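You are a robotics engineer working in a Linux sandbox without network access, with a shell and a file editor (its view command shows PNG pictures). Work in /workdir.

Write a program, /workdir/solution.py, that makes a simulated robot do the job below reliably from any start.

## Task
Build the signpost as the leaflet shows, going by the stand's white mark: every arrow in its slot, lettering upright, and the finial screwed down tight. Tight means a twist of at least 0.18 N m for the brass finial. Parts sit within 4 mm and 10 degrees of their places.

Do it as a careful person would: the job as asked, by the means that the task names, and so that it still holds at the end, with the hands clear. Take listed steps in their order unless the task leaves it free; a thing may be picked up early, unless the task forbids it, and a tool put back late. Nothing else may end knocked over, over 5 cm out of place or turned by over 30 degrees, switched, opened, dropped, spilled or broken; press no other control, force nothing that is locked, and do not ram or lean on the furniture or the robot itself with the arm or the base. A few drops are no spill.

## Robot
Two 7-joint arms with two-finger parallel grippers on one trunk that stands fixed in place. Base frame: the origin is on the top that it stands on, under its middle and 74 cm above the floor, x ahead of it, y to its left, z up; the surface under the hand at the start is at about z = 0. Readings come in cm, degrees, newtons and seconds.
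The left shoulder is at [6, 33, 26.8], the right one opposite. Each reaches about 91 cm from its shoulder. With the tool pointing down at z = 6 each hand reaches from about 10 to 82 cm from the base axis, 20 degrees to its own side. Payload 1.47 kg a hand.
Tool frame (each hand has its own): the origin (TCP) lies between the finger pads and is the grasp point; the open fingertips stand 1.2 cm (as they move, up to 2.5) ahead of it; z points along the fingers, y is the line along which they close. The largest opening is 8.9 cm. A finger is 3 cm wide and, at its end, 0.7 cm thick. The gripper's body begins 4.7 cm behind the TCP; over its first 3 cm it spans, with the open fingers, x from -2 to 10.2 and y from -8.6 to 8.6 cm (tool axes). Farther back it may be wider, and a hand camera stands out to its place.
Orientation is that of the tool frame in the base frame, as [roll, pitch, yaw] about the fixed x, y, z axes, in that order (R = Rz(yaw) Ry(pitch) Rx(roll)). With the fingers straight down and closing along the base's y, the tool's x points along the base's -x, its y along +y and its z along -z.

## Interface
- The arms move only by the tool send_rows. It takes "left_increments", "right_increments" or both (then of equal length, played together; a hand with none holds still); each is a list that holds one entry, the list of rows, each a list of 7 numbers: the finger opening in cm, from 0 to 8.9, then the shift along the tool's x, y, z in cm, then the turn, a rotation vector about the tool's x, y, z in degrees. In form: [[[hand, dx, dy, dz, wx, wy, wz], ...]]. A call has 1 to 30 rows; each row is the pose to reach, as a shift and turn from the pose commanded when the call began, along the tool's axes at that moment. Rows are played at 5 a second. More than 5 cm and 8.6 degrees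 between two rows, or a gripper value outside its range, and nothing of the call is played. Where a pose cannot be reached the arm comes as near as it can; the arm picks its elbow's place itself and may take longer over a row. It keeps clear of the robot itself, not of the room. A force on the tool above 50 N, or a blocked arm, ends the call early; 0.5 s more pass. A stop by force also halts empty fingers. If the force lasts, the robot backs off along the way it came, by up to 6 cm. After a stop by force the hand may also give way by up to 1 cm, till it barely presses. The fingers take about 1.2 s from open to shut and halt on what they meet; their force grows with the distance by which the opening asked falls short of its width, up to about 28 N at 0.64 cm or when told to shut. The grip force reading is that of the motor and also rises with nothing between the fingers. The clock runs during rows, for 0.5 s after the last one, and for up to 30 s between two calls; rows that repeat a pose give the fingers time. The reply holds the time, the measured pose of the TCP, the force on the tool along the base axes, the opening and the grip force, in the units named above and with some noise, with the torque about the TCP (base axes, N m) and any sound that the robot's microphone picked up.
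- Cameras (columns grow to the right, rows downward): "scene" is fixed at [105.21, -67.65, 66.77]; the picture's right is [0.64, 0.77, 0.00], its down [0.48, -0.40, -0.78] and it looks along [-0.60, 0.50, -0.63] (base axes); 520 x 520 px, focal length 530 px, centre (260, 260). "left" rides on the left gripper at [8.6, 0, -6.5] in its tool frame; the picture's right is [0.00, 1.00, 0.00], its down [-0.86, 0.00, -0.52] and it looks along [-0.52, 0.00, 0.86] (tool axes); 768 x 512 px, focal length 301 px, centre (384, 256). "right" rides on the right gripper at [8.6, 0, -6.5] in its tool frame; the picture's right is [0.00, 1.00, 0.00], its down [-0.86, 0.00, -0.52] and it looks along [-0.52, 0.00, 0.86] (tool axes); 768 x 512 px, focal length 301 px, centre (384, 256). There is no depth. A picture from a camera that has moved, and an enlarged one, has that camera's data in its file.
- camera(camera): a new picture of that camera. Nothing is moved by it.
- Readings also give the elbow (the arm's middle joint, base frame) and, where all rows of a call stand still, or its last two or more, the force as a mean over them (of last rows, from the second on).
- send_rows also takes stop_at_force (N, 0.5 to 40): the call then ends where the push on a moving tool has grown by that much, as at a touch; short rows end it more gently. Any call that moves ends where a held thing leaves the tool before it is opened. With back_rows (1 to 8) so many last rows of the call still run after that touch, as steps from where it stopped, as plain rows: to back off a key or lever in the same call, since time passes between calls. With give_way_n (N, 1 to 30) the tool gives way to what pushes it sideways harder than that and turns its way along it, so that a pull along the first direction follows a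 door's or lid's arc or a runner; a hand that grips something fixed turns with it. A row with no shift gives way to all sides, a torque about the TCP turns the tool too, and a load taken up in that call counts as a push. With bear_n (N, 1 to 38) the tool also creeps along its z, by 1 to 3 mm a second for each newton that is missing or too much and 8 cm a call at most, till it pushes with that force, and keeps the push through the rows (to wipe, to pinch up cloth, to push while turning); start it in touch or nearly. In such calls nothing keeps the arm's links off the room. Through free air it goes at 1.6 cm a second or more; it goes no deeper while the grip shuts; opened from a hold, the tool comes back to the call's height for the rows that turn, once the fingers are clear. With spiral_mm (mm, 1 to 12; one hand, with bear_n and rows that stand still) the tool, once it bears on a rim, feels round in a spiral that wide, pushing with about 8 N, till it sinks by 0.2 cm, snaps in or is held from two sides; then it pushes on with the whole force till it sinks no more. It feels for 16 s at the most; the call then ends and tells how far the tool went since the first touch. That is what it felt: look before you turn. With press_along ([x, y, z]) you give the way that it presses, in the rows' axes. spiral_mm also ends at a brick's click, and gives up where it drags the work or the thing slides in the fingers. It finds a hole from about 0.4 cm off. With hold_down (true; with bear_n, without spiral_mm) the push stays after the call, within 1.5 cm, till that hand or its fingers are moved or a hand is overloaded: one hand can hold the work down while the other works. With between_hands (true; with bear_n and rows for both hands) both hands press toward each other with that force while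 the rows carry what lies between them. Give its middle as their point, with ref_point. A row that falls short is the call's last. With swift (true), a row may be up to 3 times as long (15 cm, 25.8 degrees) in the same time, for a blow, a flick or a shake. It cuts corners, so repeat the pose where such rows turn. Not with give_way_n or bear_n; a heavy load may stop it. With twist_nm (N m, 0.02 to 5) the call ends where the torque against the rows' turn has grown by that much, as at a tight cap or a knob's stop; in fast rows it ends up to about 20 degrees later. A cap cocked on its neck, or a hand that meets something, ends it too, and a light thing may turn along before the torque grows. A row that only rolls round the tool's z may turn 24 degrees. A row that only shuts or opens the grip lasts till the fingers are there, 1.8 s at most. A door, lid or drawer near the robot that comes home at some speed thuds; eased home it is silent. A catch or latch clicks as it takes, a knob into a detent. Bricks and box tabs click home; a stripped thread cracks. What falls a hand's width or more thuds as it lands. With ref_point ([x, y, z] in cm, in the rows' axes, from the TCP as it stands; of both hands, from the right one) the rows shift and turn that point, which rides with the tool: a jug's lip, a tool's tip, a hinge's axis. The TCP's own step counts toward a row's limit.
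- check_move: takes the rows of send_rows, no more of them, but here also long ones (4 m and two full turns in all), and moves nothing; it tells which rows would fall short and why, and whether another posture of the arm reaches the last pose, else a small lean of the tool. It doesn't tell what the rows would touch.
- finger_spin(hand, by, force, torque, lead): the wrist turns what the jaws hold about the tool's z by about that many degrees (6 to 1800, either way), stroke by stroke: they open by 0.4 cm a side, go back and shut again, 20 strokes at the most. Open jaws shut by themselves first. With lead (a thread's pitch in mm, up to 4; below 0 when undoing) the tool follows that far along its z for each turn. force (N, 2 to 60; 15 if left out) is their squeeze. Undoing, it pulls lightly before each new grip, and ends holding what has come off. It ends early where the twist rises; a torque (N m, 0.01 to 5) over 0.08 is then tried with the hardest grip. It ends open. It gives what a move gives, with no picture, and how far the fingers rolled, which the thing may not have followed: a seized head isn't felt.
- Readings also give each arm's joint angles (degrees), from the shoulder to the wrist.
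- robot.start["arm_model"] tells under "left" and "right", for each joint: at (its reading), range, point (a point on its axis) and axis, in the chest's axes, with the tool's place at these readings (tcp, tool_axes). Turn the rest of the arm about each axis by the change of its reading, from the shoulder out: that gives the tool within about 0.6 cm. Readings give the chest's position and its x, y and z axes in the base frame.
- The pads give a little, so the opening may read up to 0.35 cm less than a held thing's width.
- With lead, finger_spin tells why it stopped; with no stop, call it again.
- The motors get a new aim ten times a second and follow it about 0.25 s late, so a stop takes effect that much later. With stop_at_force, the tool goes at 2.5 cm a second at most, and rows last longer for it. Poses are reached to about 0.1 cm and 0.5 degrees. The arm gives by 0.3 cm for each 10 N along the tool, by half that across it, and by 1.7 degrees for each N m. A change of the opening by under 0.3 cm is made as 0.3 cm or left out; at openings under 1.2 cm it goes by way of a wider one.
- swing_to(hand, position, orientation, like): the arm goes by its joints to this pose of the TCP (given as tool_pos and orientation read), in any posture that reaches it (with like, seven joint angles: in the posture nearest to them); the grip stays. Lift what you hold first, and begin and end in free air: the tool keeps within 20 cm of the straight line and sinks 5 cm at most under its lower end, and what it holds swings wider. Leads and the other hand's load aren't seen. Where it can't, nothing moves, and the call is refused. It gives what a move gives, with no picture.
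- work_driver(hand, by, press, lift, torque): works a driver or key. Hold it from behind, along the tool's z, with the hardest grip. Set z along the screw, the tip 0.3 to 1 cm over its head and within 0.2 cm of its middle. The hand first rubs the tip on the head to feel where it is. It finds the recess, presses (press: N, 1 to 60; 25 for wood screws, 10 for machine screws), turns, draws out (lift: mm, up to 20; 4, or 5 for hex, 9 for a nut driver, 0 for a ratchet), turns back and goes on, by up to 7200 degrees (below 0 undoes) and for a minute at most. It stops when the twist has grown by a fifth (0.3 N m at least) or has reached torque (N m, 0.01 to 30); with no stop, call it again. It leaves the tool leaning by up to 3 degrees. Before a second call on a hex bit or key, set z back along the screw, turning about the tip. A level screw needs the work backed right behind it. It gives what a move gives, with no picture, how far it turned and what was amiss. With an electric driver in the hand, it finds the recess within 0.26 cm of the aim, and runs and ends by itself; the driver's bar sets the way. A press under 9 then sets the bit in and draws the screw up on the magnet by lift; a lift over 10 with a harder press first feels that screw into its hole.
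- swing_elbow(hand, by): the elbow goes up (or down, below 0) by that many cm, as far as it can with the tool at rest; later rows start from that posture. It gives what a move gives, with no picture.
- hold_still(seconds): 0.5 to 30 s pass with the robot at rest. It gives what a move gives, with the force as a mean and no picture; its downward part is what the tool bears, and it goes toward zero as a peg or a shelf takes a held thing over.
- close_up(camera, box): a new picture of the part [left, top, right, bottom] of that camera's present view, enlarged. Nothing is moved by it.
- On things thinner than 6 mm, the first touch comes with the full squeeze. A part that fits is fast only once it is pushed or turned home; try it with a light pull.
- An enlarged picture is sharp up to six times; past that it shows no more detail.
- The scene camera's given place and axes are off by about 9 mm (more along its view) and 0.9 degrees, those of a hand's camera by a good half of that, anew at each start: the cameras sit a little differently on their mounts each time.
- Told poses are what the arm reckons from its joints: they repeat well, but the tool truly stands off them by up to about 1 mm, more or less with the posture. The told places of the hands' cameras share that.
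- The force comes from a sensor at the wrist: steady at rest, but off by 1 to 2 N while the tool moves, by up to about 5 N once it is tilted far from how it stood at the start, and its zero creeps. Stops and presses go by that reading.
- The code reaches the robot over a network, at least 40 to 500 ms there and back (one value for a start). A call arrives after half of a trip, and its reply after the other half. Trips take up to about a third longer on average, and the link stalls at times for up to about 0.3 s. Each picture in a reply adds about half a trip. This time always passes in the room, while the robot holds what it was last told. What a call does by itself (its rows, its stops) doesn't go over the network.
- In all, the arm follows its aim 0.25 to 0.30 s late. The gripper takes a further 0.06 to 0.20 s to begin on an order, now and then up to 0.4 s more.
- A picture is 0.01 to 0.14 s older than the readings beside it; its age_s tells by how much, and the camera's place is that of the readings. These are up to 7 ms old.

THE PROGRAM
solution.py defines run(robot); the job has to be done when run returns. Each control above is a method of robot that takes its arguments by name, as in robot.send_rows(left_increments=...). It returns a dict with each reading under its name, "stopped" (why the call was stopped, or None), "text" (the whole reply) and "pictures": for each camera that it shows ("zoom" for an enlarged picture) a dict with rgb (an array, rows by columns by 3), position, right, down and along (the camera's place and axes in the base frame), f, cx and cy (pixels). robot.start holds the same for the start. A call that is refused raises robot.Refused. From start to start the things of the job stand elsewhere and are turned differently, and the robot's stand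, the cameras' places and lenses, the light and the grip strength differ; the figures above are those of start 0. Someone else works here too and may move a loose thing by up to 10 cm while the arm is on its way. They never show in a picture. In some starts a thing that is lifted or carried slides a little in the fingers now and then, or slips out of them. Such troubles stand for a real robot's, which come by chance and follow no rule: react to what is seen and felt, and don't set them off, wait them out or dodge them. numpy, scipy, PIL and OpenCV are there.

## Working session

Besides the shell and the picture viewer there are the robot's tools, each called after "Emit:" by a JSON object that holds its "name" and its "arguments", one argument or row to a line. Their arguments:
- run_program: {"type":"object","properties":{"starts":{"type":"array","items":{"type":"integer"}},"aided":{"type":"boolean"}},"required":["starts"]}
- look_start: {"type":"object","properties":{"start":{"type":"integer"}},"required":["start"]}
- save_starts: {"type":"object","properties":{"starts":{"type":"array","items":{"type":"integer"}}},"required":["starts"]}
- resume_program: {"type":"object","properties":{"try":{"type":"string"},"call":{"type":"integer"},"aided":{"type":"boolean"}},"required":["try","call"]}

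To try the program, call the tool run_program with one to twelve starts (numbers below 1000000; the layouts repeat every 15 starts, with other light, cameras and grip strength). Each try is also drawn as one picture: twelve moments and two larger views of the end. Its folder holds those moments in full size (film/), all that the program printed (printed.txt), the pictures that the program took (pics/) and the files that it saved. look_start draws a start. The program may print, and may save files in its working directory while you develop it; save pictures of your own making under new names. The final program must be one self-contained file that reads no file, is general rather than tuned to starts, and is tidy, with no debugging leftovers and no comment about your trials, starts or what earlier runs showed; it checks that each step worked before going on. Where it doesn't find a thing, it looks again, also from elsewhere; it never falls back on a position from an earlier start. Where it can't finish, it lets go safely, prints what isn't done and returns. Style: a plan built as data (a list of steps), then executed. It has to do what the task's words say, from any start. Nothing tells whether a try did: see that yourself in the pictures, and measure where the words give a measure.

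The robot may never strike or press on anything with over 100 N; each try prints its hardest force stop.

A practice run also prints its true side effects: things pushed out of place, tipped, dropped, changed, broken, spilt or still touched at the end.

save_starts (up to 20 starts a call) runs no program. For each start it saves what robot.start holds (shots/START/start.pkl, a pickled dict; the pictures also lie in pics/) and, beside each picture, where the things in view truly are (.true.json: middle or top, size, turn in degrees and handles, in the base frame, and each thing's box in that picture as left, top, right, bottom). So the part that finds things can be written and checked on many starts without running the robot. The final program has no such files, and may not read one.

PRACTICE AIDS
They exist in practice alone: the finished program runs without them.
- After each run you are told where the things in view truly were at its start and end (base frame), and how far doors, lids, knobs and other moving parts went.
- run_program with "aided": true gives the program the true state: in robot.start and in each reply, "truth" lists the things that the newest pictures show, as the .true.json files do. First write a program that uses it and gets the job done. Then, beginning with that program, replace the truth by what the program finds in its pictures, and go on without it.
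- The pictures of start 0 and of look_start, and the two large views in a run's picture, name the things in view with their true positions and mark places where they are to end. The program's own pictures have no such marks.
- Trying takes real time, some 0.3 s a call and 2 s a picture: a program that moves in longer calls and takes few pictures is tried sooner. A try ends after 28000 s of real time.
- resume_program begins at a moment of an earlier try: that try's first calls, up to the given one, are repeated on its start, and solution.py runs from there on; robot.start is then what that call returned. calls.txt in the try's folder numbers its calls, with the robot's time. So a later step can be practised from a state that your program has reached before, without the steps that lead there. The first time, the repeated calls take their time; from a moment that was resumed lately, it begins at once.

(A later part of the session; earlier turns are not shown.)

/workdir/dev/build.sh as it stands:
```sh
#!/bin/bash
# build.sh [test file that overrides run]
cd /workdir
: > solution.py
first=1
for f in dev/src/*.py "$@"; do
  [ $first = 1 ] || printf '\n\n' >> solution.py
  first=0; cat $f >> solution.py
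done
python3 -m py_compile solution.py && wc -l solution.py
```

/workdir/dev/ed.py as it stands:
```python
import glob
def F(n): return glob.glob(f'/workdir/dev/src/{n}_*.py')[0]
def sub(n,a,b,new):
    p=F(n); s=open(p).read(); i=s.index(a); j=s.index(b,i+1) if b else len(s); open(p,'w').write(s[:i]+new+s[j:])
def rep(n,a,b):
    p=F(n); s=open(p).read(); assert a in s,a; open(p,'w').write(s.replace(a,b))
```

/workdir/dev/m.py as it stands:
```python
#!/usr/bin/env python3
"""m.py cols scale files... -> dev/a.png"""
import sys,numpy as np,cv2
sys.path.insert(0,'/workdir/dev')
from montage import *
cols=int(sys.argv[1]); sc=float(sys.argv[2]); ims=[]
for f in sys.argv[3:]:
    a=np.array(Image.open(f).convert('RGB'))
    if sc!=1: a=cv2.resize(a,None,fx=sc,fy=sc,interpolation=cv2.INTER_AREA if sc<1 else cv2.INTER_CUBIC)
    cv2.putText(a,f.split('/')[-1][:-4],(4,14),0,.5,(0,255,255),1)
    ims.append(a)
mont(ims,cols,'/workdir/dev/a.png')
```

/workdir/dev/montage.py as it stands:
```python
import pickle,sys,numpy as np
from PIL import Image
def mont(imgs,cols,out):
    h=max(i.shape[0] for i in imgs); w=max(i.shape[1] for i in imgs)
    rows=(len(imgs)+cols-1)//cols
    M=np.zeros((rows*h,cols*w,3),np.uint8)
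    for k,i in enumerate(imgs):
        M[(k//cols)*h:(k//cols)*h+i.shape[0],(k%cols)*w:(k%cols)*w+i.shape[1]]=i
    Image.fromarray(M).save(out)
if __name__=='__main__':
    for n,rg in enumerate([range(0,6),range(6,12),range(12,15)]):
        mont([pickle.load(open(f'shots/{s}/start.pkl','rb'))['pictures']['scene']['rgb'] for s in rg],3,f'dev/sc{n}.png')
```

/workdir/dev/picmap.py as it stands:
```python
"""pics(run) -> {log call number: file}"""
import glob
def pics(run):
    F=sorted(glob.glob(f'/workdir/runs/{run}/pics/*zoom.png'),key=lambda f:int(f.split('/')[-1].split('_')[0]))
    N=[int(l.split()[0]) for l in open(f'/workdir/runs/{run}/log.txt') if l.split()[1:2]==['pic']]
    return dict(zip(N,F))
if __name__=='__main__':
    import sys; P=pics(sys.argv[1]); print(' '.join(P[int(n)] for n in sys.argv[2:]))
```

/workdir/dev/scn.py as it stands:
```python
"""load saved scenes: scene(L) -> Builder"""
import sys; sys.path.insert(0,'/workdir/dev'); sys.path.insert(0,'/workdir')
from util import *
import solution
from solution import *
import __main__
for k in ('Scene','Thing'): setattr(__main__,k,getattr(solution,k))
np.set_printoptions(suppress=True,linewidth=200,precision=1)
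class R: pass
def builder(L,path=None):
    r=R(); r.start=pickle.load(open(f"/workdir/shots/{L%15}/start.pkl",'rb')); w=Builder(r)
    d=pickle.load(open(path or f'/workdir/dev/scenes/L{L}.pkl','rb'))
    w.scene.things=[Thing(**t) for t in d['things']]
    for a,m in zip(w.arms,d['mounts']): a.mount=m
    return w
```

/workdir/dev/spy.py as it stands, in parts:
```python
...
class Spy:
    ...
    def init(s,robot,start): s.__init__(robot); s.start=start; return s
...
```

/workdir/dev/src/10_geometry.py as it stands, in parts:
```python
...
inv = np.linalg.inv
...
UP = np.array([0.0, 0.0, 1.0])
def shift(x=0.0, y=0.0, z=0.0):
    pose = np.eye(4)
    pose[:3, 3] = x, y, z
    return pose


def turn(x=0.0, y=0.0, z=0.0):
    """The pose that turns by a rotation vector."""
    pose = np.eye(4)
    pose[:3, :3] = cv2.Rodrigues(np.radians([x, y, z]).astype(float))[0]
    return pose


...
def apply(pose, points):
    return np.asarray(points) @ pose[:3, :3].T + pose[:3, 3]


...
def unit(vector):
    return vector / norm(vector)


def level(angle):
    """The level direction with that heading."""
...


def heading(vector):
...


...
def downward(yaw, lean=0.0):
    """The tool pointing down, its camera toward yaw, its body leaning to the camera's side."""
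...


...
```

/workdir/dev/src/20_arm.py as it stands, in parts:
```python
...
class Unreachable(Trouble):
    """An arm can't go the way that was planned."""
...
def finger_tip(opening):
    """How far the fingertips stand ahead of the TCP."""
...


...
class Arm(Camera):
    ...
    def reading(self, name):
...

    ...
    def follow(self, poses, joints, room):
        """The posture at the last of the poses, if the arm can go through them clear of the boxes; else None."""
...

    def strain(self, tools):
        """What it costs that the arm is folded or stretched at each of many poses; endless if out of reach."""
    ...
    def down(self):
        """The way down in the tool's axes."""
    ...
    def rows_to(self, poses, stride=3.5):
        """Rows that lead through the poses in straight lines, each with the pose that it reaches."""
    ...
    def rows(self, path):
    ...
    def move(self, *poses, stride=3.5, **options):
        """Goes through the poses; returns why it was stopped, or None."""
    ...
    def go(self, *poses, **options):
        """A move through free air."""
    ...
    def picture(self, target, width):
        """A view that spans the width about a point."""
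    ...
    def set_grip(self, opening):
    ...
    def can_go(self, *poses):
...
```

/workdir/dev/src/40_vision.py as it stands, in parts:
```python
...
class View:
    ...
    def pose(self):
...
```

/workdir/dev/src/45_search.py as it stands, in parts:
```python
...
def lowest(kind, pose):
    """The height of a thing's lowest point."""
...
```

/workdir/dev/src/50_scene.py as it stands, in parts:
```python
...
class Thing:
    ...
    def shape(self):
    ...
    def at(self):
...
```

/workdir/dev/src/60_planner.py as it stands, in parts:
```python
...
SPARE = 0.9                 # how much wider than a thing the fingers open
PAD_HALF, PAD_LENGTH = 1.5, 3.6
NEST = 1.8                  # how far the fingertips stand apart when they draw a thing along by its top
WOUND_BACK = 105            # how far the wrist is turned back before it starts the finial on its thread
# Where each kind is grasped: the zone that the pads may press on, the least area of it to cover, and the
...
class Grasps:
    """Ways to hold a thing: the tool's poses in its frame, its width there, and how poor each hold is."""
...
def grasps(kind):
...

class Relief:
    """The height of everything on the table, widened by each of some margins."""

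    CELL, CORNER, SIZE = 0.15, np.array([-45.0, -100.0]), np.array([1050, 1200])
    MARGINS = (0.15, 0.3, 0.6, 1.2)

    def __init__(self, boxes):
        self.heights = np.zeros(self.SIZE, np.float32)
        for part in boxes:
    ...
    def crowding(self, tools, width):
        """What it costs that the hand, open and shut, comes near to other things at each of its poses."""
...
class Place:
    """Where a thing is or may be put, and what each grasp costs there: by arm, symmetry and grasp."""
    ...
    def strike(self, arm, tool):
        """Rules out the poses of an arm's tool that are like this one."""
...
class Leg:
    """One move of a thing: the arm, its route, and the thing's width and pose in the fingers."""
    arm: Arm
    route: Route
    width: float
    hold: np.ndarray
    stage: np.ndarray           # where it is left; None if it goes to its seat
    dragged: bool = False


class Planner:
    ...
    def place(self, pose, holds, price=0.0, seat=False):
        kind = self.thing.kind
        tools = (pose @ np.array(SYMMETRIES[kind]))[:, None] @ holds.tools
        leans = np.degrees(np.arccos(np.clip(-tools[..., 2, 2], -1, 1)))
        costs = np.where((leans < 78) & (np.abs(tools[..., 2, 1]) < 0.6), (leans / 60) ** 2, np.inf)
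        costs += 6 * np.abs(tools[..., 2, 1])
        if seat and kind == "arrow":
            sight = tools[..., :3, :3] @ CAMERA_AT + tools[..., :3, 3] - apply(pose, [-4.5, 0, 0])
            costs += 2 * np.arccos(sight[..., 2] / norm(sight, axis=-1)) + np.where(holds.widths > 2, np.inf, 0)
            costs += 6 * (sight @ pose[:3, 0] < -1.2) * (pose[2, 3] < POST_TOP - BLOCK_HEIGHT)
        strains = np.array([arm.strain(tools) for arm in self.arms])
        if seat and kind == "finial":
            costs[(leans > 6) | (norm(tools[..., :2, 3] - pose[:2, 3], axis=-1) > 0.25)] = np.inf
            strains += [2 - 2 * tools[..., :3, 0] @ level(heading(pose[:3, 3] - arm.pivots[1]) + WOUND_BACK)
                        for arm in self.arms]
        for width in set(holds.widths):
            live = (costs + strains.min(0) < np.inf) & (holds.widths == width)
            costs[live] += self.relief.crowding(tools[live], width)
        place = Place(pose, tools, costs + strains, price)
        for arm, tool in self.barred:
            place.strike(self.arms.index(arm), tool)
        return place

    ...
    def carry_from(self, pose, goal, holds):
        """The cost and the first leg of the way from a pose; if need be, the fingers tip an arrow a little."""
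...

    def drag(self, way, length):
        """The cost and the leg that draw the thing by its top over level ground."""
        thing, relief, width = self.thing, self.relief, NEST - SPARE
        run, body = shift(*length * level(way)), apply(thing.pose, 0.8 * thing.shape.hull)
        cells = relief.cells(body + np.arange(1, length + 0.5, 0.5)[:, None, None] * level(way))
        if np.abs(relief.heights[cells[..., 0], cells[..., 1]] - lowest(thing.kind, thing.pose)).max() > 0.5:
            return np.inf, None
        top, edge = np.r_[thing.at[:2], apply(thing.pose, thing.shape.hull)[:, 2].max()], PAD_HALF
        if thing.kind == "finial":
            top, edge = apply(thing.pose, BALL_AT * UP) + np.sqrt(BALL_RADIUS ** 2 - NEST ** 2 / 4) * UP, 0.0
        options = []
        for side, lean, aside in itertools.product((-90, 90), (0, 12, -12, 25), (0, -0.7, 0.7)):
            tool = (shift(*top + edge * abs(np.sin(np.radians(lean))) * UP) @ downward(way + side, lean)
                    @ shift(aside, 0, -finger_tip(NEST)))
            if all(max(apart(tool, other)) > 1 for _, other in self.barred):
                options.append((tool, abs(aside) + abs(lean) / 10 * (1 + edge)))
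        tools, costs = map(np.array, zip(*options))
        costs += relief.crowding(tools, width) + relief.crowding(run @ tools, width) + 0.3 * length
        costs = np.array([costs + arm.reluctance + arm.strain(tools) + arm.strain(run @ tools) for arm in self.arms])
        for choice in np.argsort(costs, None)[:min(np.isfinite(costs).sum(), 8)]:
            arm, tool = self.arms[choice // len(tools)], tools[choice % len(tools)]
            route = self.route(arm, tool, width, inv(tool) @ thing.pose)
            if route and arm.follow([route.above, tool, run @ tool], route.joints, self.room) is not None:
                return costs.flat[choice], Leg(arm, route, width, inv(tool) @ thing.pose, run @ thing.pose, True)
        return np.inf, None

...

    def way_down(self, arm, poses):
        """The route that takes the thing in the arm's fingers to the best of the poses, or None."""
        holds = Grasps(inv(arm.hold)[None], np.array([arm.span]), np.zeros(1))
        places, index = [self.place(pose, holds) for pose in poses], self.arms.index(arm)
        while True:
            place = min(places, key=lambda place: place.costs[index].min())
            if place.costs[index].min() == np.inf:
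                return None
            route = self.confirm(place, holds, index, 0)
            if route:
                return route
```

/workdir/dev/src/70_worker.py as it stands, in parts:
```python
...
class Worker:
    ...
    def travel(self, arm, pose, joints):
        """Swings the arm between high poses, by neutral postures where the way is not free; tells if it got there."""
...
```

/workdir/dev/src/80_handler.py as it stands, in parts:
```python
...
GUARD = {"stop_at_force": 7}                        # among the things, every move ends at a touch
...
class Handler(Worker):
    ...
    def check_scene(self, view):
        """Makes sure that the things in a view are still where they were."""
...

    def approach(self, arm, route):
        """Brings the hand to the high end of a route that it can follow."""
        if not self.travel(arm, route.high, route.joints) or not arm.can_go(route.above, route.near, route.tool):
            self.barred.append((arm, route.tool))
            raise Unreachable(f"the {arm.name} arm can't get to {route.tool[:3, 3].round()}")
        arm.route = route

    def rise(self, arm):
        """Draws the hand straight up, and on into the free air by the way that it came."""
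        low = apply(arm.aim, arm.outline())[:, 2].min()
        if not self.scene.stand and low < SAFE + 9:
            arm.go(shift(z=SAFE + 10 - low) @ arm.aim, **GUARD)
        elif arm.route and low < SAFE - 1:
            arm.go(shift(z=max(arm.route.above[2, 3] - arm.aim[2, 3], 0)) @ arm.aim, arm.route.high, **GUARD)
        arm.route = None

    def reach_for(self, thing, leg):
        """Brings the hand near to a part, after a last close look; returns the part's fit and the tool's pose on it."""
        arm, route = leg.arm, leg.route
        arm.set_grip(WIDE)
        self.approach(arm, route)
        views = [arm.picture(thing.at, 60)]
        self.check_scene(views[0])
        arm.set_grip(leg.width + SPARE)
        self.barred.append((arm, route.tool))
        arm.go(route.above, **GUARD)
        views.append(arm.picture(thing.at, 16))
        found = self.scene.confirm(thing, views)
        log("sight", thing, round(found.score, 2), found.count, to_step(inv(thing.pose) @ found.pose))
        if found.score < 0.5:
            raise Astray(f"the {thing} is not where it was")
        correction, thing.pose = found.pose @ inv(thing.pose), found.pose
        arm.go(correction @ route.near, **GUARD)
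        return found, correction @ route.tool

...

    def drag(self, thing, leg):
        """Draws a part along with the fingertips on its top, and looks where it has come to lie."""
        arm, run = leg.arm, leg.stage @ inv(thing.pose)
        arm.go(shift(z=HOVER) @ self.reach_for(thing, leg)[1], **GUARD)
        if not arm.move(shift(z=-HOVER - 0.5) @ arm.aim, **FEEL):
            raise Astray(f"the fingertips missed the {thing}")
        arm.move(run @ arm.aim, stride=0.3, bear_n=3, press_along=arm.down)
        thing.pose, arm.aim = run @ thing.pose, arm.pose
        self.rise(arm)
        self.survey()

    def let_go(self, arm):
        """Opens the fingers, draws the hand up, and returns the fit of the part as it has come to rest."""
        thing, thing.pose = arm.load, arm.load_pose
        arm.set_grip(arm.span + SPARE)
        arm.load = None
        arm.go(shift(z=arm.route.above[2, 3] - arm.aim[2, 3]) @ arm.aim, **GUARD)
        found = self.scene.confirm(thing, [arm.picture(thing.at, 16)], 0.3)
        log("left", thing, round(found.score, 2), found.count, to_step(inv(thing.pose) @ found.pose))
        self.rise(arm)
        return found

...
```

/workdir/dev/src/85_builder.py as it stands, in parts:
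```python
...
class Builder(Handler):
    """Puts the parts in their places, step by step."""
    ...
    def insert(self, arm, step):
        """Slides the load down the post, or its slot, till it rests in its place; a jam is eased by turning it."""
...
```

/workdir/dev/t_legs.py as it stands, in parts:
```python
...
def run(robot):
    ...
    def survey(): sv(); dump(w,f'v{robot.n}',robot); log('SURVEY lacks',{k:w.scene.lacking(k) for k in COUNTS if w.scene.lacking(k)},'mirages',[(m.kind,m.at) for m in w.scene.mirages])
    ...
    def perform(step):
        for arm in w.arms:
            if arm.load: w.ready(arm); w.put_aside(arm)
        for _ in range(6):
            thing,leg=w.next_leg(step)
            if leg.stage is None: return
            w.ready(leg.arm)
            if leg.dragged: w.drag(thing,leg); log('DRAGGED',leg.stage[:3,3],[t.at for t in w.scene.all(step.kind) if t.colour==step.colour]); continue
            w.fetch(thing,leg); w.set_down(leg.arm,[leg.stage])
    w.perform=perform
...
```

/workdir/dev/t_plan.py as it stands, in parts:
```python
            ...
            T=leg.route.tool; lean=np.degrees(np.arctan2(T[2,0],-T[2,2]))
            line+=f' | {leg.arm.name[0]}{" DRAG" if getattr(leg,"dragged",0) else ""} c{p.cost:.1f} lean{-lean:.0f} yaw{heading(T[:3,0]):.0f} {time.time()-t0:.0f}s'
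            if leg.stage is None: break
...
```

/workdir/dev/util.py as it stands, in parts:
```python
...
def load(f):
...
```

```bash
cd /workdir && for r in 2 5; do grep -n -B2 -A3 "bear_n" runs/025_start$r/log.txt | cut -c1-420; echo; done | head -60; grep -B3 -m1 "can't get to" runs/025_start2/log.txt | cut -c1-600
```

```text
76-70 send_rows right {'stop_at_force': 7, 'rows': 1, 'last': [1.8, 0.0, 0.0, 2.6, -0.0, 0.0, -0.0]} -> [54.35, -48.37, 4.53] [-179.9, 0.2, 42.7] F [0.0, -0.2, -0.2] T [0.04, -0.01, 0.02] o 1.77 0.1 
77-71 send_rows right {'stop_at_force': 3, 'rows': 15, 'last': [1.8, -0.0, -0.0, 1.4, -0.0, 0.0, -0.0]} -> [54.43, -48.38, 3.67] [-179.9, 0.3, 42.7] F [-0.2, -0.3, 0.5] T [0.04, -0.04, 0.01] o 1.77 0.0 stopped in row 13 (right hand): the force on the tool changed by as much as was asked; the commanded pose now lies on the row's line, as far along as the tool got
78:72 send_rows right {'bear_n': 3, 'press_along': [0.0, 0.0, 1.0], 'rows': 24, 'last': [1.8, 0.01, 7.0, -0.01, 0.0, -0.0, -0.0]} -> [59.19, -53.43, 2.5] [-179.9, 0.0, 42.8] F [-1.6, 1.4, 3.2] T [0.08, -0.1, 0.05] o 1.77 0.1 
79-73 send_rows right {'stop_at_force': 7, 'rows': 10, 'last': [1.8, -0.02, -7.1, -29.64, -0.1, 0.0, 0.04]} -> [54.36, -48.26, 32.03] [-179.9, 0.0, 42.9] F [-0.3, -0.2, -0.1] T [0.04, -0.05, 0.01] o 1.77 0.0 
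80-74 send_rows right {'rows': 3, 'last': [8.9, -0.0, 0.0, 0.0, 0.0, 0.0, -0.0]} -> [54.31, -48.27, 32.04] [179.8, 0.0, 42.8] F [0.0, -0.3, 0.0] T [0.04, 0.0, 0.01] o 8.89 0.0 
81-75 swing_to right {'position': [20.7, 13.6, 41.2], 'orientation': [173.3, -2.4, 45.3], 'like': [75.8, 5.8, 0.4, 79.7, -7.1, 95.9, 30.4]} -> [20.69, 13.57, 41.19] [173.1, -2.3, 45.2] F [0.0, 0.1, 0.0] T [0.0, 0.01, 0.01] o 8.89 0.1 
--
159-137 send_rows right {'stop_at_force': 7, 'rows': 1, 'last': [1.8, 1.1, 0.01, 2.36, -0.0, -0.0, -0.0]} -> [5.01, 7.63, 5.01] [179.3, 24.9, 40.1] F [-0.2, -0.1, -0.1] T [0.02, -0.04, 0.02] o 1.77 0.0 
160-138 send_rows right {'stop_at_force': 3, 'rows': 14, 'last': [1.8, 0.59, -0.02, 1.27, -0.0, -0.0, -0.0]} -> [5.02, 7.7, 4.32] [179.3, 24.8, 40.1] F [0.0, -0.1, 0.9] T [0.0, -0.06, 0.04] o 1.77 0.0 stopped in row 10 (right hand): the force on the tool changed by as much as was asked; the commanded pose now lies on the row's line, as far along as the tool got
161:139 send_rows right {'bear_n': 3, 'press_along': [0.4, -0.0, 0.9], 'rows': 10, 'last': [1.8, -0.02, -3.0, -0.03, -0.0, -0.0, 0.0]} -> [3.1, 9.93, 4.05] [179.2, 24.9, 40.1] F [0.8, -1.0, 2.5] T [-0.03, 0.01, 0.03] o 1.79 0.6 
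162-140 send_rows right {'stop_at_force': 7, 'rows': 9, 'last': [1.8, -12.1, 3.3, -26.06, 0.63, -0.1, -0.36]} -> [5.02, 7.78, 32.83] [179.9, 25.0, 40.4] F [-0.2, -0.3, 0.1] T [0.05, -0.04, 0.01] o 1.77 0.1 
163-141 send_rows right {'rows': 3, 'last': [8.9, 0.0, -0.0, 0.0, -0.0, -0.0, -0.0]} -> [4.96, 7.7, 32.82] [179.9, 25.0, 40.4] F [-0.1, 0.1, 0.3] T [0.01, -0.03, 0.02] o 8.89 0.1 
164-142 swing_to right {'position': [20.7, 13.6, 41.2], 'orientation': [173.3, -2.4, 45.3], 'like': [75.8, 5.8, 0.4, 79.7, -7.1, 95.9, 30.4]} -> [20.77, 13.57, 41.21] [173.2, -2.0, 45.2] F [0.0, 0.2, -0.3] T [-0.03, -0.02, 0.03] o 8.89 0.2 

74-66 send_rows right {'stop_at_force': 7, 'rows': 1, 'last': [1.8, 0.54, -0.0, 2.54, -0.0, -0.0, -0.0]} -> [6.5, 6.13, 5.63] [179.9, 11.9, 59.3] F [-0.5, 0.3, 0.2] T [-0.03, -0.08, 0.03] o 1.81 0.1 
75-67 send_rows right {'stop_at_force': 3, 'rows': 14, 'last': [1.8, 0.29, 0.0, 1.37, -0.0, -0.0, -0.0]} -> [6.52, 6.17, 4.85] [179.9, 11.9, 59.3] F [-0.2, -0.2, 0.8] T [-0.01, -0.05, 0.01] o 1.81 0.5 stopped in row 10 (right hand): the force on the tool changed by as much as was asked; the commanded pose now lies on the row's line, as far along as the tool got
76:68 send_rows right {'bear_n': 3, 'press_along': [0.2, -0.0, 1.0], 'rows': 10, 'last': [1.8, -0.0, -3.0, -0.01, -0.0, 0.0, -0.0]} -> [4.02, 7.78, 5.11] [179.9, 11.7, 59.3] F [0.2, 1.0, 3.4] T [-0.03, -0.15, 0.03] o 1.81 0.1 
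77-69 send_rows right {'stop_at_force': 7, 'rows': 9, 'last': [1.8, -5.84, 3.0, -27.55, 0.1, -0.3, -0.01]} -> [6.58, 6.11, 33.04] [-179.9, 12.4, 59.3] F [-0.7, -0.1, -0.1] T [0.0, -0.12, 0.02] o 1.81 0.2 
78-70 send_rows right {'rows': 3, 'last': [8.9, 0.0, 0.0, 0.0, 0.0, -0.0, 0.0]} -> [6.56, 6.17, 33.06] [-179.9, 12.4, 59.3] F [-0.3, 0.4, -0.3] T [-0.06, -0.06, 0.02] o 8.88 0.0 
79-71 swing_to right {'position': [20.7, 13.6, 41.2], 'orientation': [173.3, -2.4, 45.3], 'like': [75.8, 5.7, 0.4, 79.7, -7.1, 95.9, 30.4]} -> [20.59, 13.5, 41.1] [173.3, -2.2, 45.2] F [-0.3, 0.4, 0.0] T [-0.07, -0.06, 0.0] o 8.88 0.1 
--
113-99 send_rows right {'stop_at_force': 7, 'rows': 1, 'last': [1.8, 0.59, 0.03, 2.53, 0.0, 0.0, -0.0]} -> [5.59, 6.67, 5.58] [178.0, 8.9, 61.5] F [-0.6, 0.4, 0.5] T [-0.04, -0.11, 0.03] o 1.81 0.0 
114-100 send_rows right {'stop_at_force': 3, 'rows': 14, 'last': [1.8, 0.21, -0.05, 1.38, 0.0, 0.0, -0.0]} -> [5.58, 6.75, 4.76] [177.9, 8.9, 61.5] F [-0.4, 0.4, 0.8] T [-0.05, -0.11, 0.03] o 1.81 0.1 stopped in row 12 (right hand): the force on the tool changed by as much as was asked; the commanded pose now lies on the row's line, as far along as the tool got
115:101 send_rows right {'bear_n': 3, 'press_along': [0.2, -0.0, 1.0], 'rows': 11, 'last': [1.8, -0.15, -3.0, -0.09, -0.0, -0.0, 0.0]} -> [2.89, 8.23, 5.11] [177.9, 8.4, 61.5] F [0.2, 1.4, 3.7] T [-0.02, -0.19, 0.03] o 1.81 0.1 
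116-102 send_rows right {'stop_at_force': 7, 'rows': 9, 'last': [1.8, -4.05, 4.15, -27.87, 1.6, -3.55, -2.83]} -> [5.84, 6.68, 33.14] [179.9, 12.2, 63.8] F [-0.5, 0.1, 0.2] T [-0.01, -0.1, 0.02] o 1.81 0.0 
117-103 send_rows right {'rows': 3, 'last': [8.9, 0.0, 0.0, 0.0, -0.0, -0.0, -0.0]} -> [5.83, 6.68, 33.15] [-179.8, 12.4, 64.2] F [-0.4, 0.1, 0.4] T [0.0, -0.09, 0.02] o 8.88 0.1 
118-104 swing_to right {'position': [20.7, 13.6, 41.2], 'orientation': [173.3, -2.4, 45.3], 'like': [75.8, 5.7, 0.4, 79.7, -7.1, 95.9, 30.4]} -> [20.64, 13.53, 41.19] [173.3, -2.2, 45.2] F [-0.5, 0.4, 0.6] T [-0.08, -0.09, -0.01] o 8.88 0.0 

158 send_rows right {'rows': 3, 'last': [8.9, 0.0, 0.0, 0.0, 0.0, -0.0, -0.0]} -> [52.48, -38.6, 44.39] [175.8, 28.6, 43.1] F [-0.2, 0.3, 0.0] T [-0.04, -0.03, 0.05] o 8.89 0.0 
159 swing_to right {'position': [2.1, 8.7, 33.1], 'orientation': [180.0, 25.0, 24.8], 'like': [84.0, -2.5, -1.1, 103.7, 21.0, 92.4, 56.5]} -> [2.04, 8.72, 33.14] [179.9, 25.0, 25.1] F [0.1, 0.0, 0.0] T [0.0, 0.01, 0.02] o 8.89 0.0 
160 check_move right {} -> None None F None T None o None None 
TROUBLE finial at 24.0 cm the right arm can't get to [2. 9. 4.]
```

```bash
cd /workdir && ls runs/025_start2 | head; sed -n '137,141p;158,162p' runs/025_start2/calls.txt | cut -c1-300; grep -n "^13[3-5] " runs/025_start2/log.txt | cut -c1-260; python3 dev/picmap.py 025_start2 135; python3 dev/picmap.py 025_start5 64; grep -n "^6[2-5] " runs/025_start5/log.txt | cut -c1-200
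```

```text
calls.txt
film
film.png
log.txt
pics
printed.txt
solution.py
v111.pkl
v128.pkl
v157.pkl
137 276.6 s send_rows
138 279.2 s send_rows
139 281.9 s send_rows
140 294.1 s send_rows
141 296.3 s send_rows
158 323.5 s send_rows
159 326.5 s swing_to
160 326.6 s check_move
161 331.6 s send_rows
162 332.9 s swing_to
154:133 send_rows right {'rows': 3, 'last': [1.8, 0.0, -0.0, 0.0, -0.0, -0.0, -0.0]} -> [4.97, 7.71, 32.83] [179.9, 25.0, 40.4] F [-0.1, 0.0, -0.1] T [0.0, -0.01, 0.01] o 1.77 0.0 
155:134 send_rows right {'stop_at_force': 7, 'rows': 6, 'last': [1.8, 8.49, -0.0, 18.21, -0.0, -0.0, -0.0]} -> [5.01, 7.68, 12.73] [179.9, 25.0, 40.3] F [-0.1, -0.5, 0.1] T [0.09, -0.02, -0.01] o 1.77 0.1 
156:135 pic right None None
/workdir/runs/025_start2/pics/164_zoom.png
/workdir/runs/025_start5/pics/085_zoom.png
69:62 send_rows right {'rows': 3, 'last': [1.8, 0.0, 0.0, -0.0, -0.0, 0.0, -0.0]} -> [6.51, 6.18, 33.32] [179.9, 11.9, 59.3] F [-0.4, 0.2, -0.1] T [-0.02, -0.07, 0.02] o 1.81 0.1 
70:63 send_rows right {'stop_at_force': 7, 'rows': 6, 'last': [1.8, 4.17, -0.0, 19.62, -0.0, 0.0, -0.0]} -> [6.55, 6.1, 13.25] [179.9, 11.9, 59.3] F [-0.5, -0.2, 0.0] T [0.03, -0.08, 0.02] o 1.81 0.1 
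71:64 pic right None None
73:65 send_rows right {'stop_at_force': 7, 'rows': 2, 'last': [1.8, 1.06, 0.03, 4.93, 0.02, -0.07, -0.16]} -> [6.54, 6.14, 8.21] [179.9, 11.9, 59.3] F [-0.5, 0.2, 0.1] T [-0.02, -0.08, 0.03] o 1.81 0.
```

```bash
cd /workdir && python3 dev/m.py 2 0.8 runs/025_start2/pics/163_zoom.png runs/025_start2/pics/164_zoom.png runs/025_start5/pics/084_zoom.png runs/025_start5/pics/085_zoom.png && echo ok
cat > dev/t_pinch.py <<'E'
def run(robot):
    robot=Spy(robot)
    R=dict(pickle.load(open("/workdir/shots/5/start.pkl",'rb'))); R.update({k:v for k,v in robot.start.items() if k not in('pictures','arm_model')})
    w=Builder(Spy.__new__(Spy).init(robot,R)); a=w.right; a.robot=robot; a.grip=1.8
    a.set_grip(3.3)
    top=a.aim
    for tipz in (2.05,1.9):
        z=tipz+2.41
        a.move(shift(z=z-a.aim[2,3])@a.aim,stride=0.5,**GUARD)
        a.set_grip(0); print(tipz,'shut',a.opening,a.reading('grasp_force'),a.reading('ft_force'),a.pose[:3,3])
        a.move(shift(z=0.6)@a.aim,stride=0.2); print('lift',a.opening,a.reading('ft_force'))
        a.picture(a.pose[:3,3]-3*UP,14)
        if a.opening>2:
            a.move(shift(-3,2,0)@a.aim,stride=0.4,**GUARD); print('moved',a.opening)
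            a.picture(a.pose[:3,3]-3*UP,14)
            a.move(shift(3,-2,0)@a.aim,stride=0.4,**GUARD); print('moved',a.opening)
        a.move(shift(z=-0.6)@a.aim,stride=0.2,**GUARD)
        a.set_grip(3.3); a.move(top)
E
dev/build.sh dev/spy.py dev/t_pinch.py
```

```text
2337 solution.pyTraceback (most recent call last):
  File "/workdir/dev/m.py", line 8, in <module>
    a=np.array(Image.open(f).convert('RGB'))
               ~~~~~~~~~~^^^
    fp = builtins.open(filename, "rb")
FileNotFoundError: [Errno 2] No such file or directory: 'runs/025_start2/pics/163_zoom.png'
```

View /workdir/dev/a.png

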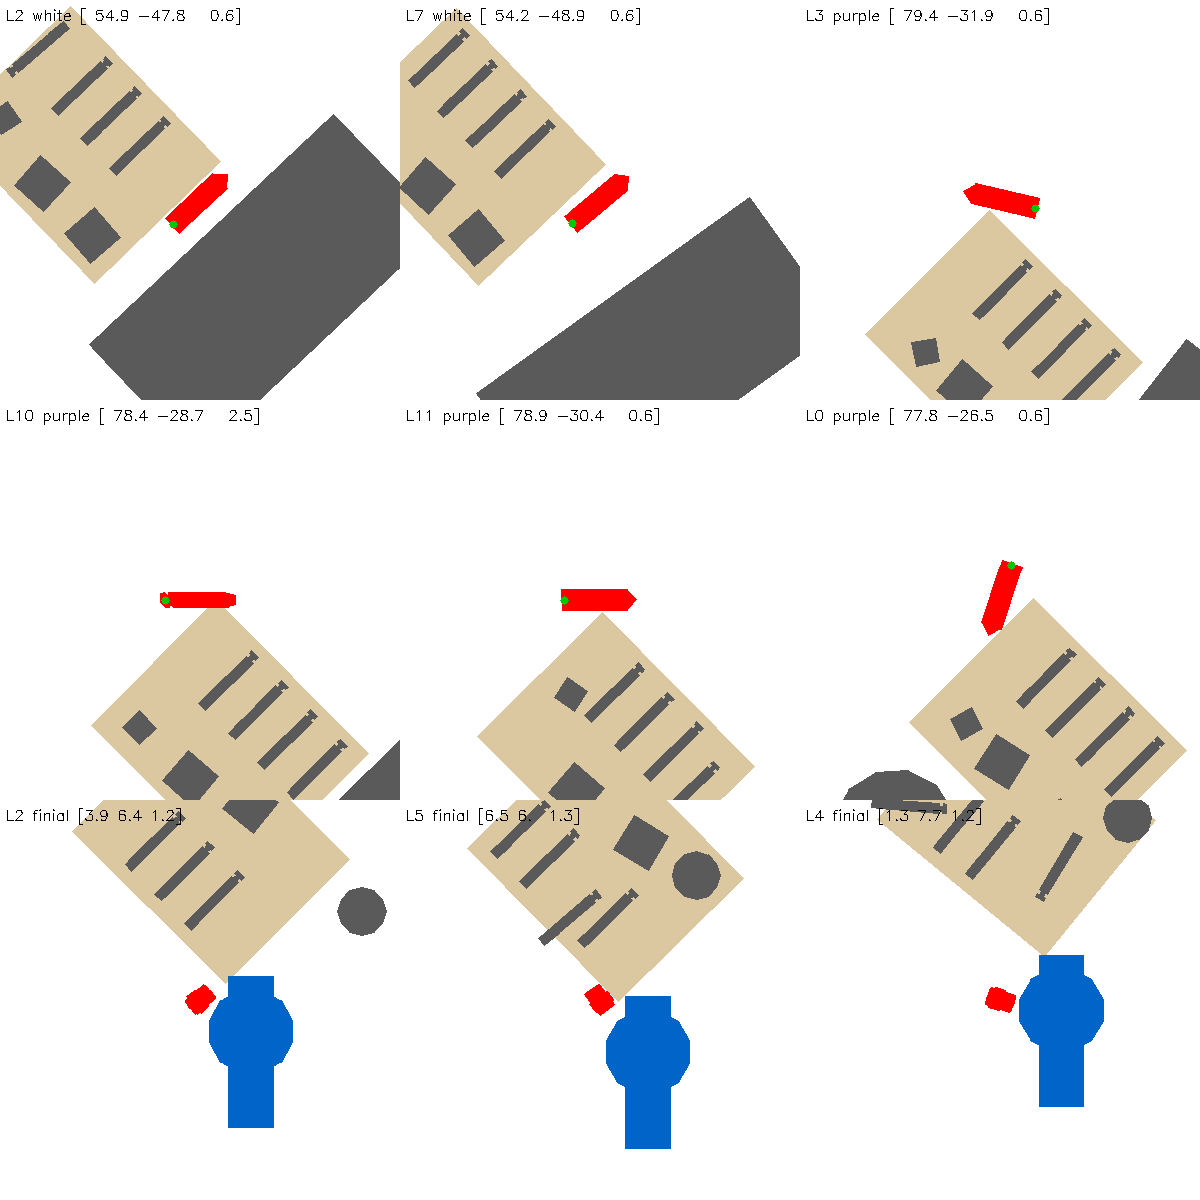

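Emit:
{"name": "resume_program", "arguments": {
  "try": "025_start5",
  "call": 65,
  "aided": true
}}

```text
start 5: the program ran to its end; ended at 179 s after 15 calls; force stops 0; side effects: none; picture: runs/026_start5/film.png
truly, at the start (base frame, cm): signpost stand middle [44.9, -14.4, 11.6], turned -140.0 degrees; post collar middle [64.9, -23.2, 3.7], turned 42.0 degrees; slotted block middle [55.9, -27.6, 3.4], turned 139.0 degrees; slotted block middle [38.6, 8.5, 3.4], turned 46.0 degrees; slotted block middle [49.5, -33.9, 3.4], turned 132.0 degrees; slotted block middle [26.2, 0.8, 3.4], turned 149.0 degrees; arrow sign middle [24.2, 12.3, 3.0], turned 134.0 degrees; arrow sign middle [68.1, -32.3, 3.0], turned 135.0 degrees; arrow sign middle [16.7, 5.0, 3.0], turned 134.0 degrees; arrow sign middle [60.7, -39.6, 3.0], turned 135.0 degrees; arrow sign middle [27.9, 16.0, 3.0], turned 134.0 degrees; arrow sign middle [74.3, -28.7, 3.0], turned 85.0 degrees; arrow sign middle [59.0, -47.3, 3.0], turned -53.0 degrees; arrow sign middle [16.8, 9.8, 3.0], turned 130.0 degrees; arrow sign middle [64.4, -35.9, 3.0], turned 135.0 degrees; post roof middle [22.1, -6.0, 2.4], turned 134.0 degrees
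truly, at the end (base frame, cm): signpost stand middle [44.9, -14.4, 11.6], turned -140.0 degrees; post collar middle [64.9, -23.2, 3.7], turned 42.0 degrees; slotted block middle [55.9, -27.6, 3.4], turned 139.0 degrees; slotted block middle [38.6, 8.5, 3.4], turned 46.0 degrees; slotted block middle [49.5, -33.9, 3.4], turned 132.0 degrees; slotted block middle [26.2, 0.8, 3.4], turned 149.0 degrees; arrow sign middle [24.2, 12.3, 3.0], turned 134.0 degrees; arrow sign middle [68.1, -32.3, 3.0], turned 135.0 degrees; arrow sign middle [16.8, 5.0, 3.0], turned 134.0 degrees; arrow sign middle [60.7, -39.6, 3.0], turned 135.0 degrees; arrow sign middle [27.9, 16.0, 3.0], turned 134.0 degrees; arrow sign middle [74.3, -28.7, 3.0], turned 85.0 degrees; arrow sign middle [59.0, -47.3, 3.0], turned -53.0 degrees; arrow sign middle [16.8, 9.8, 3.0], turned 130.0 degrees; arrow sign middle [64.4, -35.9, 3.0], turned 135.0 degrees; post roof middle [22.1, -6.0, 2.4], turned 134.0 degrees
2.05 shut 0.0 22.4 [-0.3 -0.1  1.2] [6.56 6.51 4.96]
lift 0.0 [-0.3 -0.1  0. ]
1.9 shut 0.0 21.9 [0.5 0.4 9.9] [6.61 6.78 4.91]
lift 0.0 [-0.6  0.3  0.2]
```

```bash
cd /workdir && ls runs/026_start5/pics | head -20; python3 dev/m.py 2 0.8 $(python3 dev/picmap.py 025_start2 132 135) $(python3 dev/picmap.py 025_start5 61 64) $(ls runs/026_start5/pics/*zoom.png | tail -2) && echo ok
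```

```text
093_zoom.json
093_zoom.png
101_zoom.json
101_zoom.png
ok
```

View /workdir/dev/a.png

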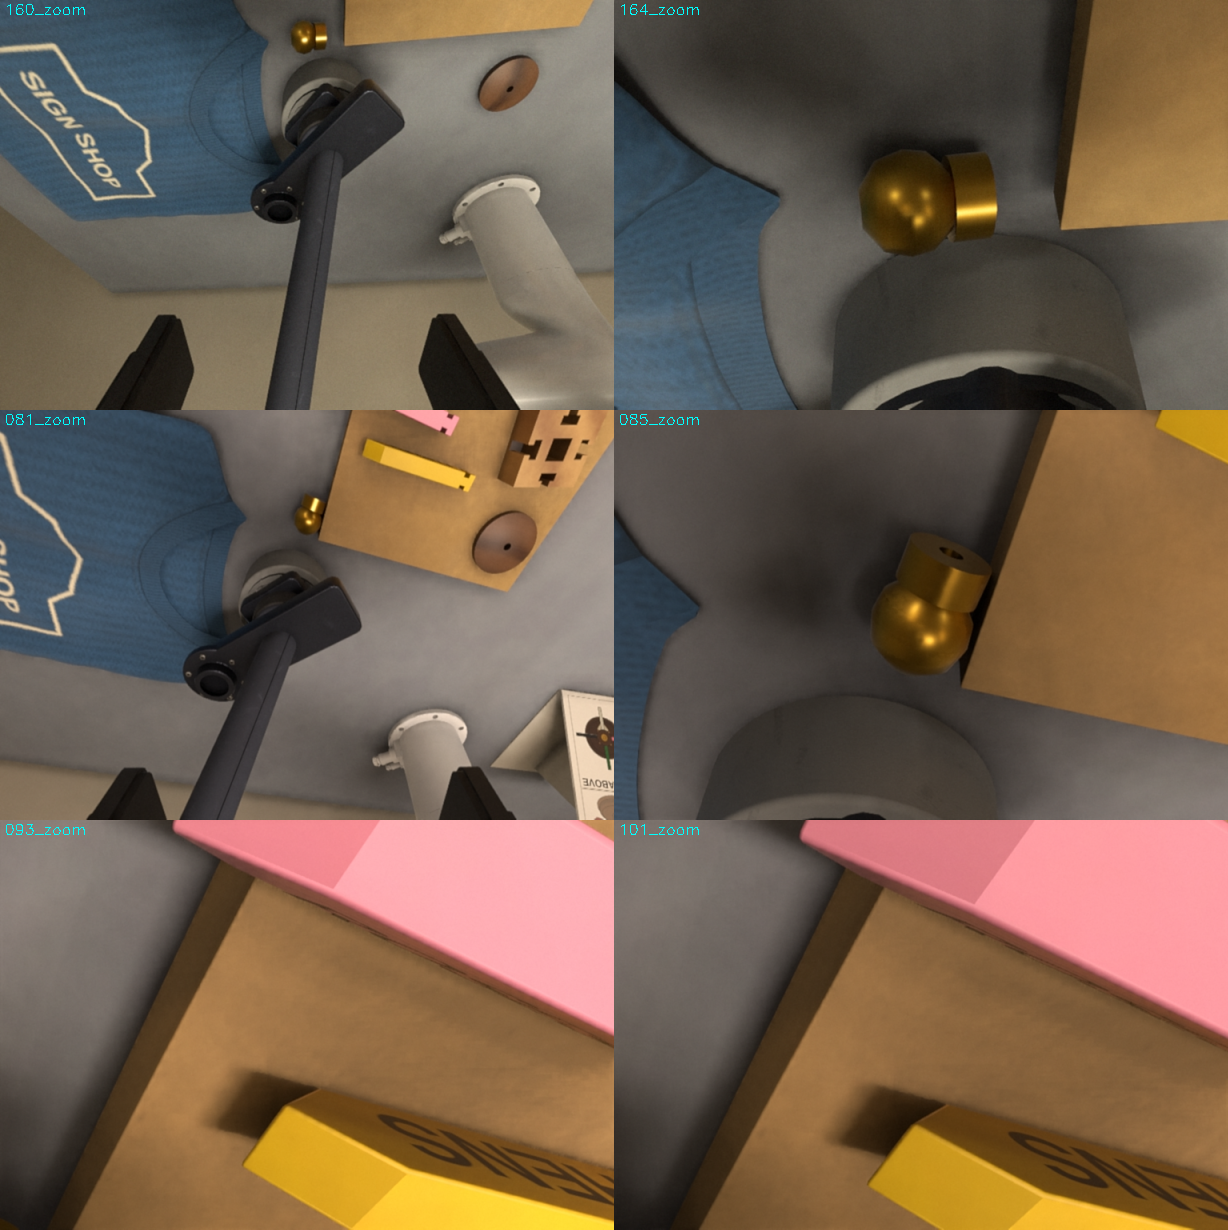

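```bash
cd /workdir
cat > dev/t_pinch.py <<'E'
def run(robot):
    robot=Spy(robot)
    R=dict(pickle.load(open("/workdir/shots/2/start.pkl",'rb'))); R.update({k:v for k,v in robot.start.items() if k not in('pictures','arm_model')})
    w=Builder(Spy.__new__(Spy).init(robot,R)); a=w.right; a.robot=robot
    for grip in (8.9,4.2,1.8):
        a.grip=grip
        for tgt in ((2.1,8.7,4.2),(3,10,4.2)):
            T=a.aim.copy(); T[:3,3]=tgt
            print(grip,tgt,robot.check_move(**a.rows(a.rows_to([shift(z=8.5)@T,T],1.5)))['text'][:330])
    a.set_grip(1.8)
    T=a.aim.copy(); T[:3,3]=2.1,8.7,4.2
    print('shut',robot.check_move(**a.rows(a.rows_to([shift(z=8.5)@T,T],1.5)))['text'][:330])
E
dev/build.sh dev/spy.py dev/t_pinch.py
```

```text
2331 solution.py
```

Emit:
{"name": "resume_program", "arguments": {
  "try": "025_start2",
  "call": 159
}}

```text
start 2: the program ran to its end; ended at 329 s after 8 calls; force stops 0; side effects: none; picture: runs/027_start2/film.png
truly, at the start (base frame, cm): signpost stand middle [43.0, -13.9, 11.6], turned 32.0 degrees; post collar middle [65.1, -23.4, 3.7], turned -146.0 degrees; slotted block middle [56.9, -28.1, 3.4], turned 138.0 degrees; slotted block middle [42.6, 6.0, 2.6], turned 88.0 degrees; slotted block middle [50.4, -34.4, 3.4], turned 131.0 degrees; slotted block middle [28.3, 0.0, 3.4], turned 141.0 degrees; arrow sign middle [23.8, 12.0, 3.0], turned 135.0 degrees; arrow sign middle [69.0, -33.1, 3.0], turned 134.0 degrees; arrow sign middle [16.4, 4.6, 3.0], turned 135.0 degrees; arrow sign middle [61.6, -40.3, 3.0], turned 134.0 degrees; arrow sign middle [32.2, 14.0, 3.0], turned 59.0 degrees; arrow sign middle [73.8, -27.6, 3.0], turned -50.0 degrees; arrow sign middle [54.9,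 -47.8, 0.6], turned -47.0 degrees; arrow sign middle [20.1, 8.3, 3.0], turned 135.0 degrees; arrow sign middle [65.3, -36.7, 3.0], turned 134.0 degrees; post roof middle [15.1, -13.9, 0.7], turned 37.0 degrees
truly, at the end (base frame, cm): signpost stand middle [43.0, -13.9, 11.6], turned 32.0 degrees; post collar middle [65.1, -23.4, 3.7], turned -146.0 degrees; slotted block middle [56.9, -28.1, 3.4], turned 138.0 degrees; slotted block middle [42.6, 6.0, 2.6], turned 88.0 degrees; slotted block middle [50.4, -34.4, 3.4], turned 131.0 degrees; slotted block middle [28.3, 0.0, 3.4], turned 141.0 degrees; arrow sign middle [23.8, 12.0, 3.0], turned 135.0 degrees; arrow sign middle [69.0, -33.1, 3.0], turned 134.0 degrees; arrow sign middle [16.4, 4.6, 3.0], turned 135.0 degrees; arrow sign middle [61.6, -40.3, 3.0], turned 134.0 degrees; arrow sign middle [32.2, 14.0, 3.0], turned 59.0 degrees; arrow sign middle [73.8, -27.6, 3.0], turned -50.0 degrees; arrow sign middle [50.0, -44.7, 0.6], turned -45.0 degrees; arrow sign middle [20.1, 8.3, 3.0], turned 135.0 degrees; arrow sign middle [65.3, -36.7, 3.0], turned 134.0 degrees; post roof middle [15.1, -13.9, 0.7], turned 37.0 degrees
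8.9 (2.1, 8.7, 4.2) right hand would fall short: row 19, 20 (row 19: the arm would meet the robot's body; short by 0.4 cm and 0.0 degrees; no clear posture reaches the last pose from here; it does with the tool turned by [-26.0, 11.0, 9.0] degrees about the base axes)
8.9 (3, 10, 4.2) every row is in reach
4.2 (2.1, 8.7, 4.2) right hand would fall short: row 19, 20 (row 19: the arm would meet the robot's body; short by 0.4 cm and 0.0 degrees; no clear posture reaches the last pose from here; it does with the tool turned by [-26.0, 11.0, 9.0] degrees about the base axes)
4.2 (3, 10, 4.2) every row is in reach
1.8 (2.1, 8.7, 4.2) right hand would fall short: row 19, 20 (row 19: the arm would meet the robot's body; short by 0.4 cm and 0.0 degrees; no clear posture reaches the last pose from here; it does with the tool turned by [-26.0, 11.0, 9.0] degrees about the base axes)
1.8 (3, 10, 4.2) every row is in reach
shut every row is in reach
```

```bash
cd /workdir && cat > /tmp/e6.py <<'E'
import sys; sys.path.insert(0,'/workdir/dev')
from ed import *
rep('60','''NEST = 1.8                  # how far the fingertips stand apart when they draw a thing along by its top
''','')
rep('60','    dragged: bool = False','    pushed: bool = False')
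rep('60','''class Relief:''','''def pushes(thing, way):
    """Ways to push a thing that way with a finger, from behind it or astride it; the poses are in the base frame."""
    frame = shift(*thing.at[:2], lowest(thing.kind, thing.pose)) @ turn(z=way)
    hull = apply(inv(frame) @ thing.pose, thing.shape.hull)
    (back, _, _), (front, _, top) = hull.min(0), hull.max(0)
    stances = [(0.0, back - 2.2)] + [(round(front - back, 1), (front + back) / 2)] * int(front - back < 6)
    found = [(frame @ shift(middle, 0, share * top) @ downward(side, lean) @ shift(aside, 0, -finger_tip(width + SPARE)),
              width, 3 * share + abs(lean) / 12 + abs(aside) + (width == 0))
             for (width, middle), share, side, lean, aside
             in itertools.product(stances, (0.25, 0.55, 0.78), (-90, 90), (0, 12, -12, 25), (0, -0.8, 0.8))]
    return Grasps(*map(np.array, zip(*found)))


class Relief:''')
sub('60','    def drag(self, way','    def way_down','''    def push(self, way, length):
        """The cost and the leg that push the thing that way over level ground."""
        thing, relief = self.thing, self.relief
        run, body = shift(*length * level(way)), apply(thing.pose, 0.8 * thing.shape.hull)
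        cells = relief.cells(body + np.arange(1, length + 0.5, 0.5)[:, None, None] * level(way))
        if np.abs(relief.heights[cells[..., 0], cells[..., 1]] - lowest(thing.kind, thing.pose)).max() > 0.5:
            return np.inf, None
        ways = pushes(thing, way)
        costs = np.array([ways.costs + 0.3 * length + arm.reluctance for arm in self.arms])
        for tools in (ways.tools, run @ ways.tools):
            costs += [arm.strain(tools) for arm in self.arms]
            for width in set(ways.widths):
                costs[:, ways.widths == width] += relief.crowding(tools[ways.widths == width], width)
        place = self.unbarred(Place(thing.pose, ways.tools, costs))
        while costs.min() < np.inf:
            index, choice = np.unravel_index(np.argmin(costs), costs.shape)
            arm, tool, width = self.arms[index], ways.tools[choice], ways.widths[choice]
            route = self.route(arm, tool, width, inv(tool) @ thing.pose)
            if route and arm.follow([route.above, tool, run @ tool], route.joints, self.room) is not None:
                return costs.min(), Leg(arm, route, width, inv(tool) @ thing.pose, run @ thing.pose, pushed=True)
            place.strike(index, tool)
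        return np.inf, None

    def next_leg(self, seat):
        """The first move on the thing's way to its seat, or None; what can't be grasped is pushed clear first."""
        pose, holds, rounded = self.thing.pose, grasps(self.thing.kind), self.thing.kind in ("finial", "roof")
        goal = self.place(seat, holds, seat=True)
        least, best = self.carry_from(pose, goal, holds)
        ways = heading(pose[:3, np.argmin(np.abs(pose[2, :3]))]) + np.arange(0, 360, 22.5 if rounded else 90)
        for way, length in itertools.product(ways, (3, 5, 8)) if best is None else ():
            cost, leg = self.push(way, length)
            if leg:
                landings = (shift(*slack * level(way)) @ leg.stage for slack in (0, -1))
                cost += sum(min(self.carry_from(landing, goal, holds)[0], 50) for landing in landings) / 2
            if cost < least:
                least, best = cost, leg
        self.cost = least
        return best

''')
rep('60','''        place = Place(pose, tools, costs + strains, price)
        for arm, tool in self.barred:
''','''        return self.unbarred(Place(pose, tools, costs + strains, price))

    def unbarred(self, place):
        for arm, tool in self.barred:
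''')
sub('80','    def approach(','    def rise(','''    def approach(self, arm, route):
        """Brings the hand to the high end of a route."""
        self.barred.append((arm, route.tool))
        if not self.travel(arm, route.high, route.joints):
            raise Unreachable(f"the {arm.name} arm can't get over {route.tool[:3, 3].round()}")
        self.barred.pop()
        arm.route = route

    def vet(self, arm):
        """Makes sure that the arm, with its fingers as they are, can follow its route down."""
        route = arm.route
        if not arm.can_go(route.above, route.near, route.tool):
            self.barred.append((arm, route.tool))
            raise Unreachable(f"the {arm.name} arm can't get to {route.tool[:3, 3].round()}")

''')
rep('80','''        arm.set_grip(leg.width + SPARE)
        self.barred.append((arm, route.tool))
''','''        arm.set_grip(leg.width + SPARE)
        self.vet(arm)
        self.barred.append((arm, route.tool))
''')
rep('80','''        self.approach(arm, route)
        self.check_scene(arm.picture(pose''','''        self.approach(arm, route)
        self.vet(arm)
        self.check_scene(arm.picture(pose''')
rep('85','''        self.approach(arm, route)
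''','''        self.approach(arm, route)
        self.vet(arm)
''')
sub('80','    def drag(','    def let_go(','''    def push(self, thing, leg):
        """Pushes a part along with a finger, and looks where it has come to lie."""
        arm, run = leg.arm, leg.stage[:3, 3] - thing.at
        arm.go(self.reach_for(thing, leg)[1], **GUARD)
        arm.move(shift(*run + 0.6 * unit(run)) @ arm.aim, stride=0.25, stop_at_force=5)
        thing.pose = shift(*run) @ thing.pose
        arm.go(shift(*-0.4 * unit(run)) @ arm.aim)
        self.rise(arm)
        self.survey()

''')
rep('85','''            if leg.dragged:
                self.drag(thing, leg)''','''            if leg.pushed:
                self.push(thing, leg)''')
rep('85','leg.dragged','leg.pushed')
E
python3 /tmp/e6.py; sed -i 's/leg.dragged/leg.pushed/; s/w.drag(/w.push(/' dev/t_legs.py; sed -i 's/"dragged"/"pushed"/' dev/t_plan.py; dev/build.sh dev/spy.py && (ONLY="finial white" python3 dev/t_plan.py 2 > /tmp/p1.txt 2>&1 &  ONLY="finial" python3 dev/t_plan.py 5 > /tmp/p2.txt 2>&1; wait); cat /tmp/p1.txt /tmp/p2.txt | cut -c1-320
```

```text
2340 solution.py
## 2
white [ 54.9 -47.8   0.6] | r DRAG c20.3 lean-0 yaw43 8s to[ 60.4 -53.7   0.6]/90 | r c14.9 lean15 yaw-47 6s to[21.7 -4.2  6.5]/90 | r c2.2 lean38 yaw120 0s
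finial [3.9 6.4 1.2] | r DRAG c22.8 lean25 yaw41 4s to[ 0.7 10.1  1.2]/81 | r c13.0 lean5 yaw135 3s to[25.1 11.4  3.4]/0 | r c0.0 lean-0 yaw0 1s
## 5
finial [6.5 6.  1.3] | r DRAG c21.9 lean-0 yaw59 4s to[2.2 8.5 1.3]/84 | r c12.5 lean15 yaw37 2s to[25.4  9.7  3.1]/84 | r c5.3 lean-54 yaw-0 2s to[25.4  9.7  3.4]/0 | r c0.0 lean-0 yaw0 1s
```

```bash
cd /workdir && dev/build.sh dev/spy.py dev/t_legs.py
```

```text
2369 solution.py
```

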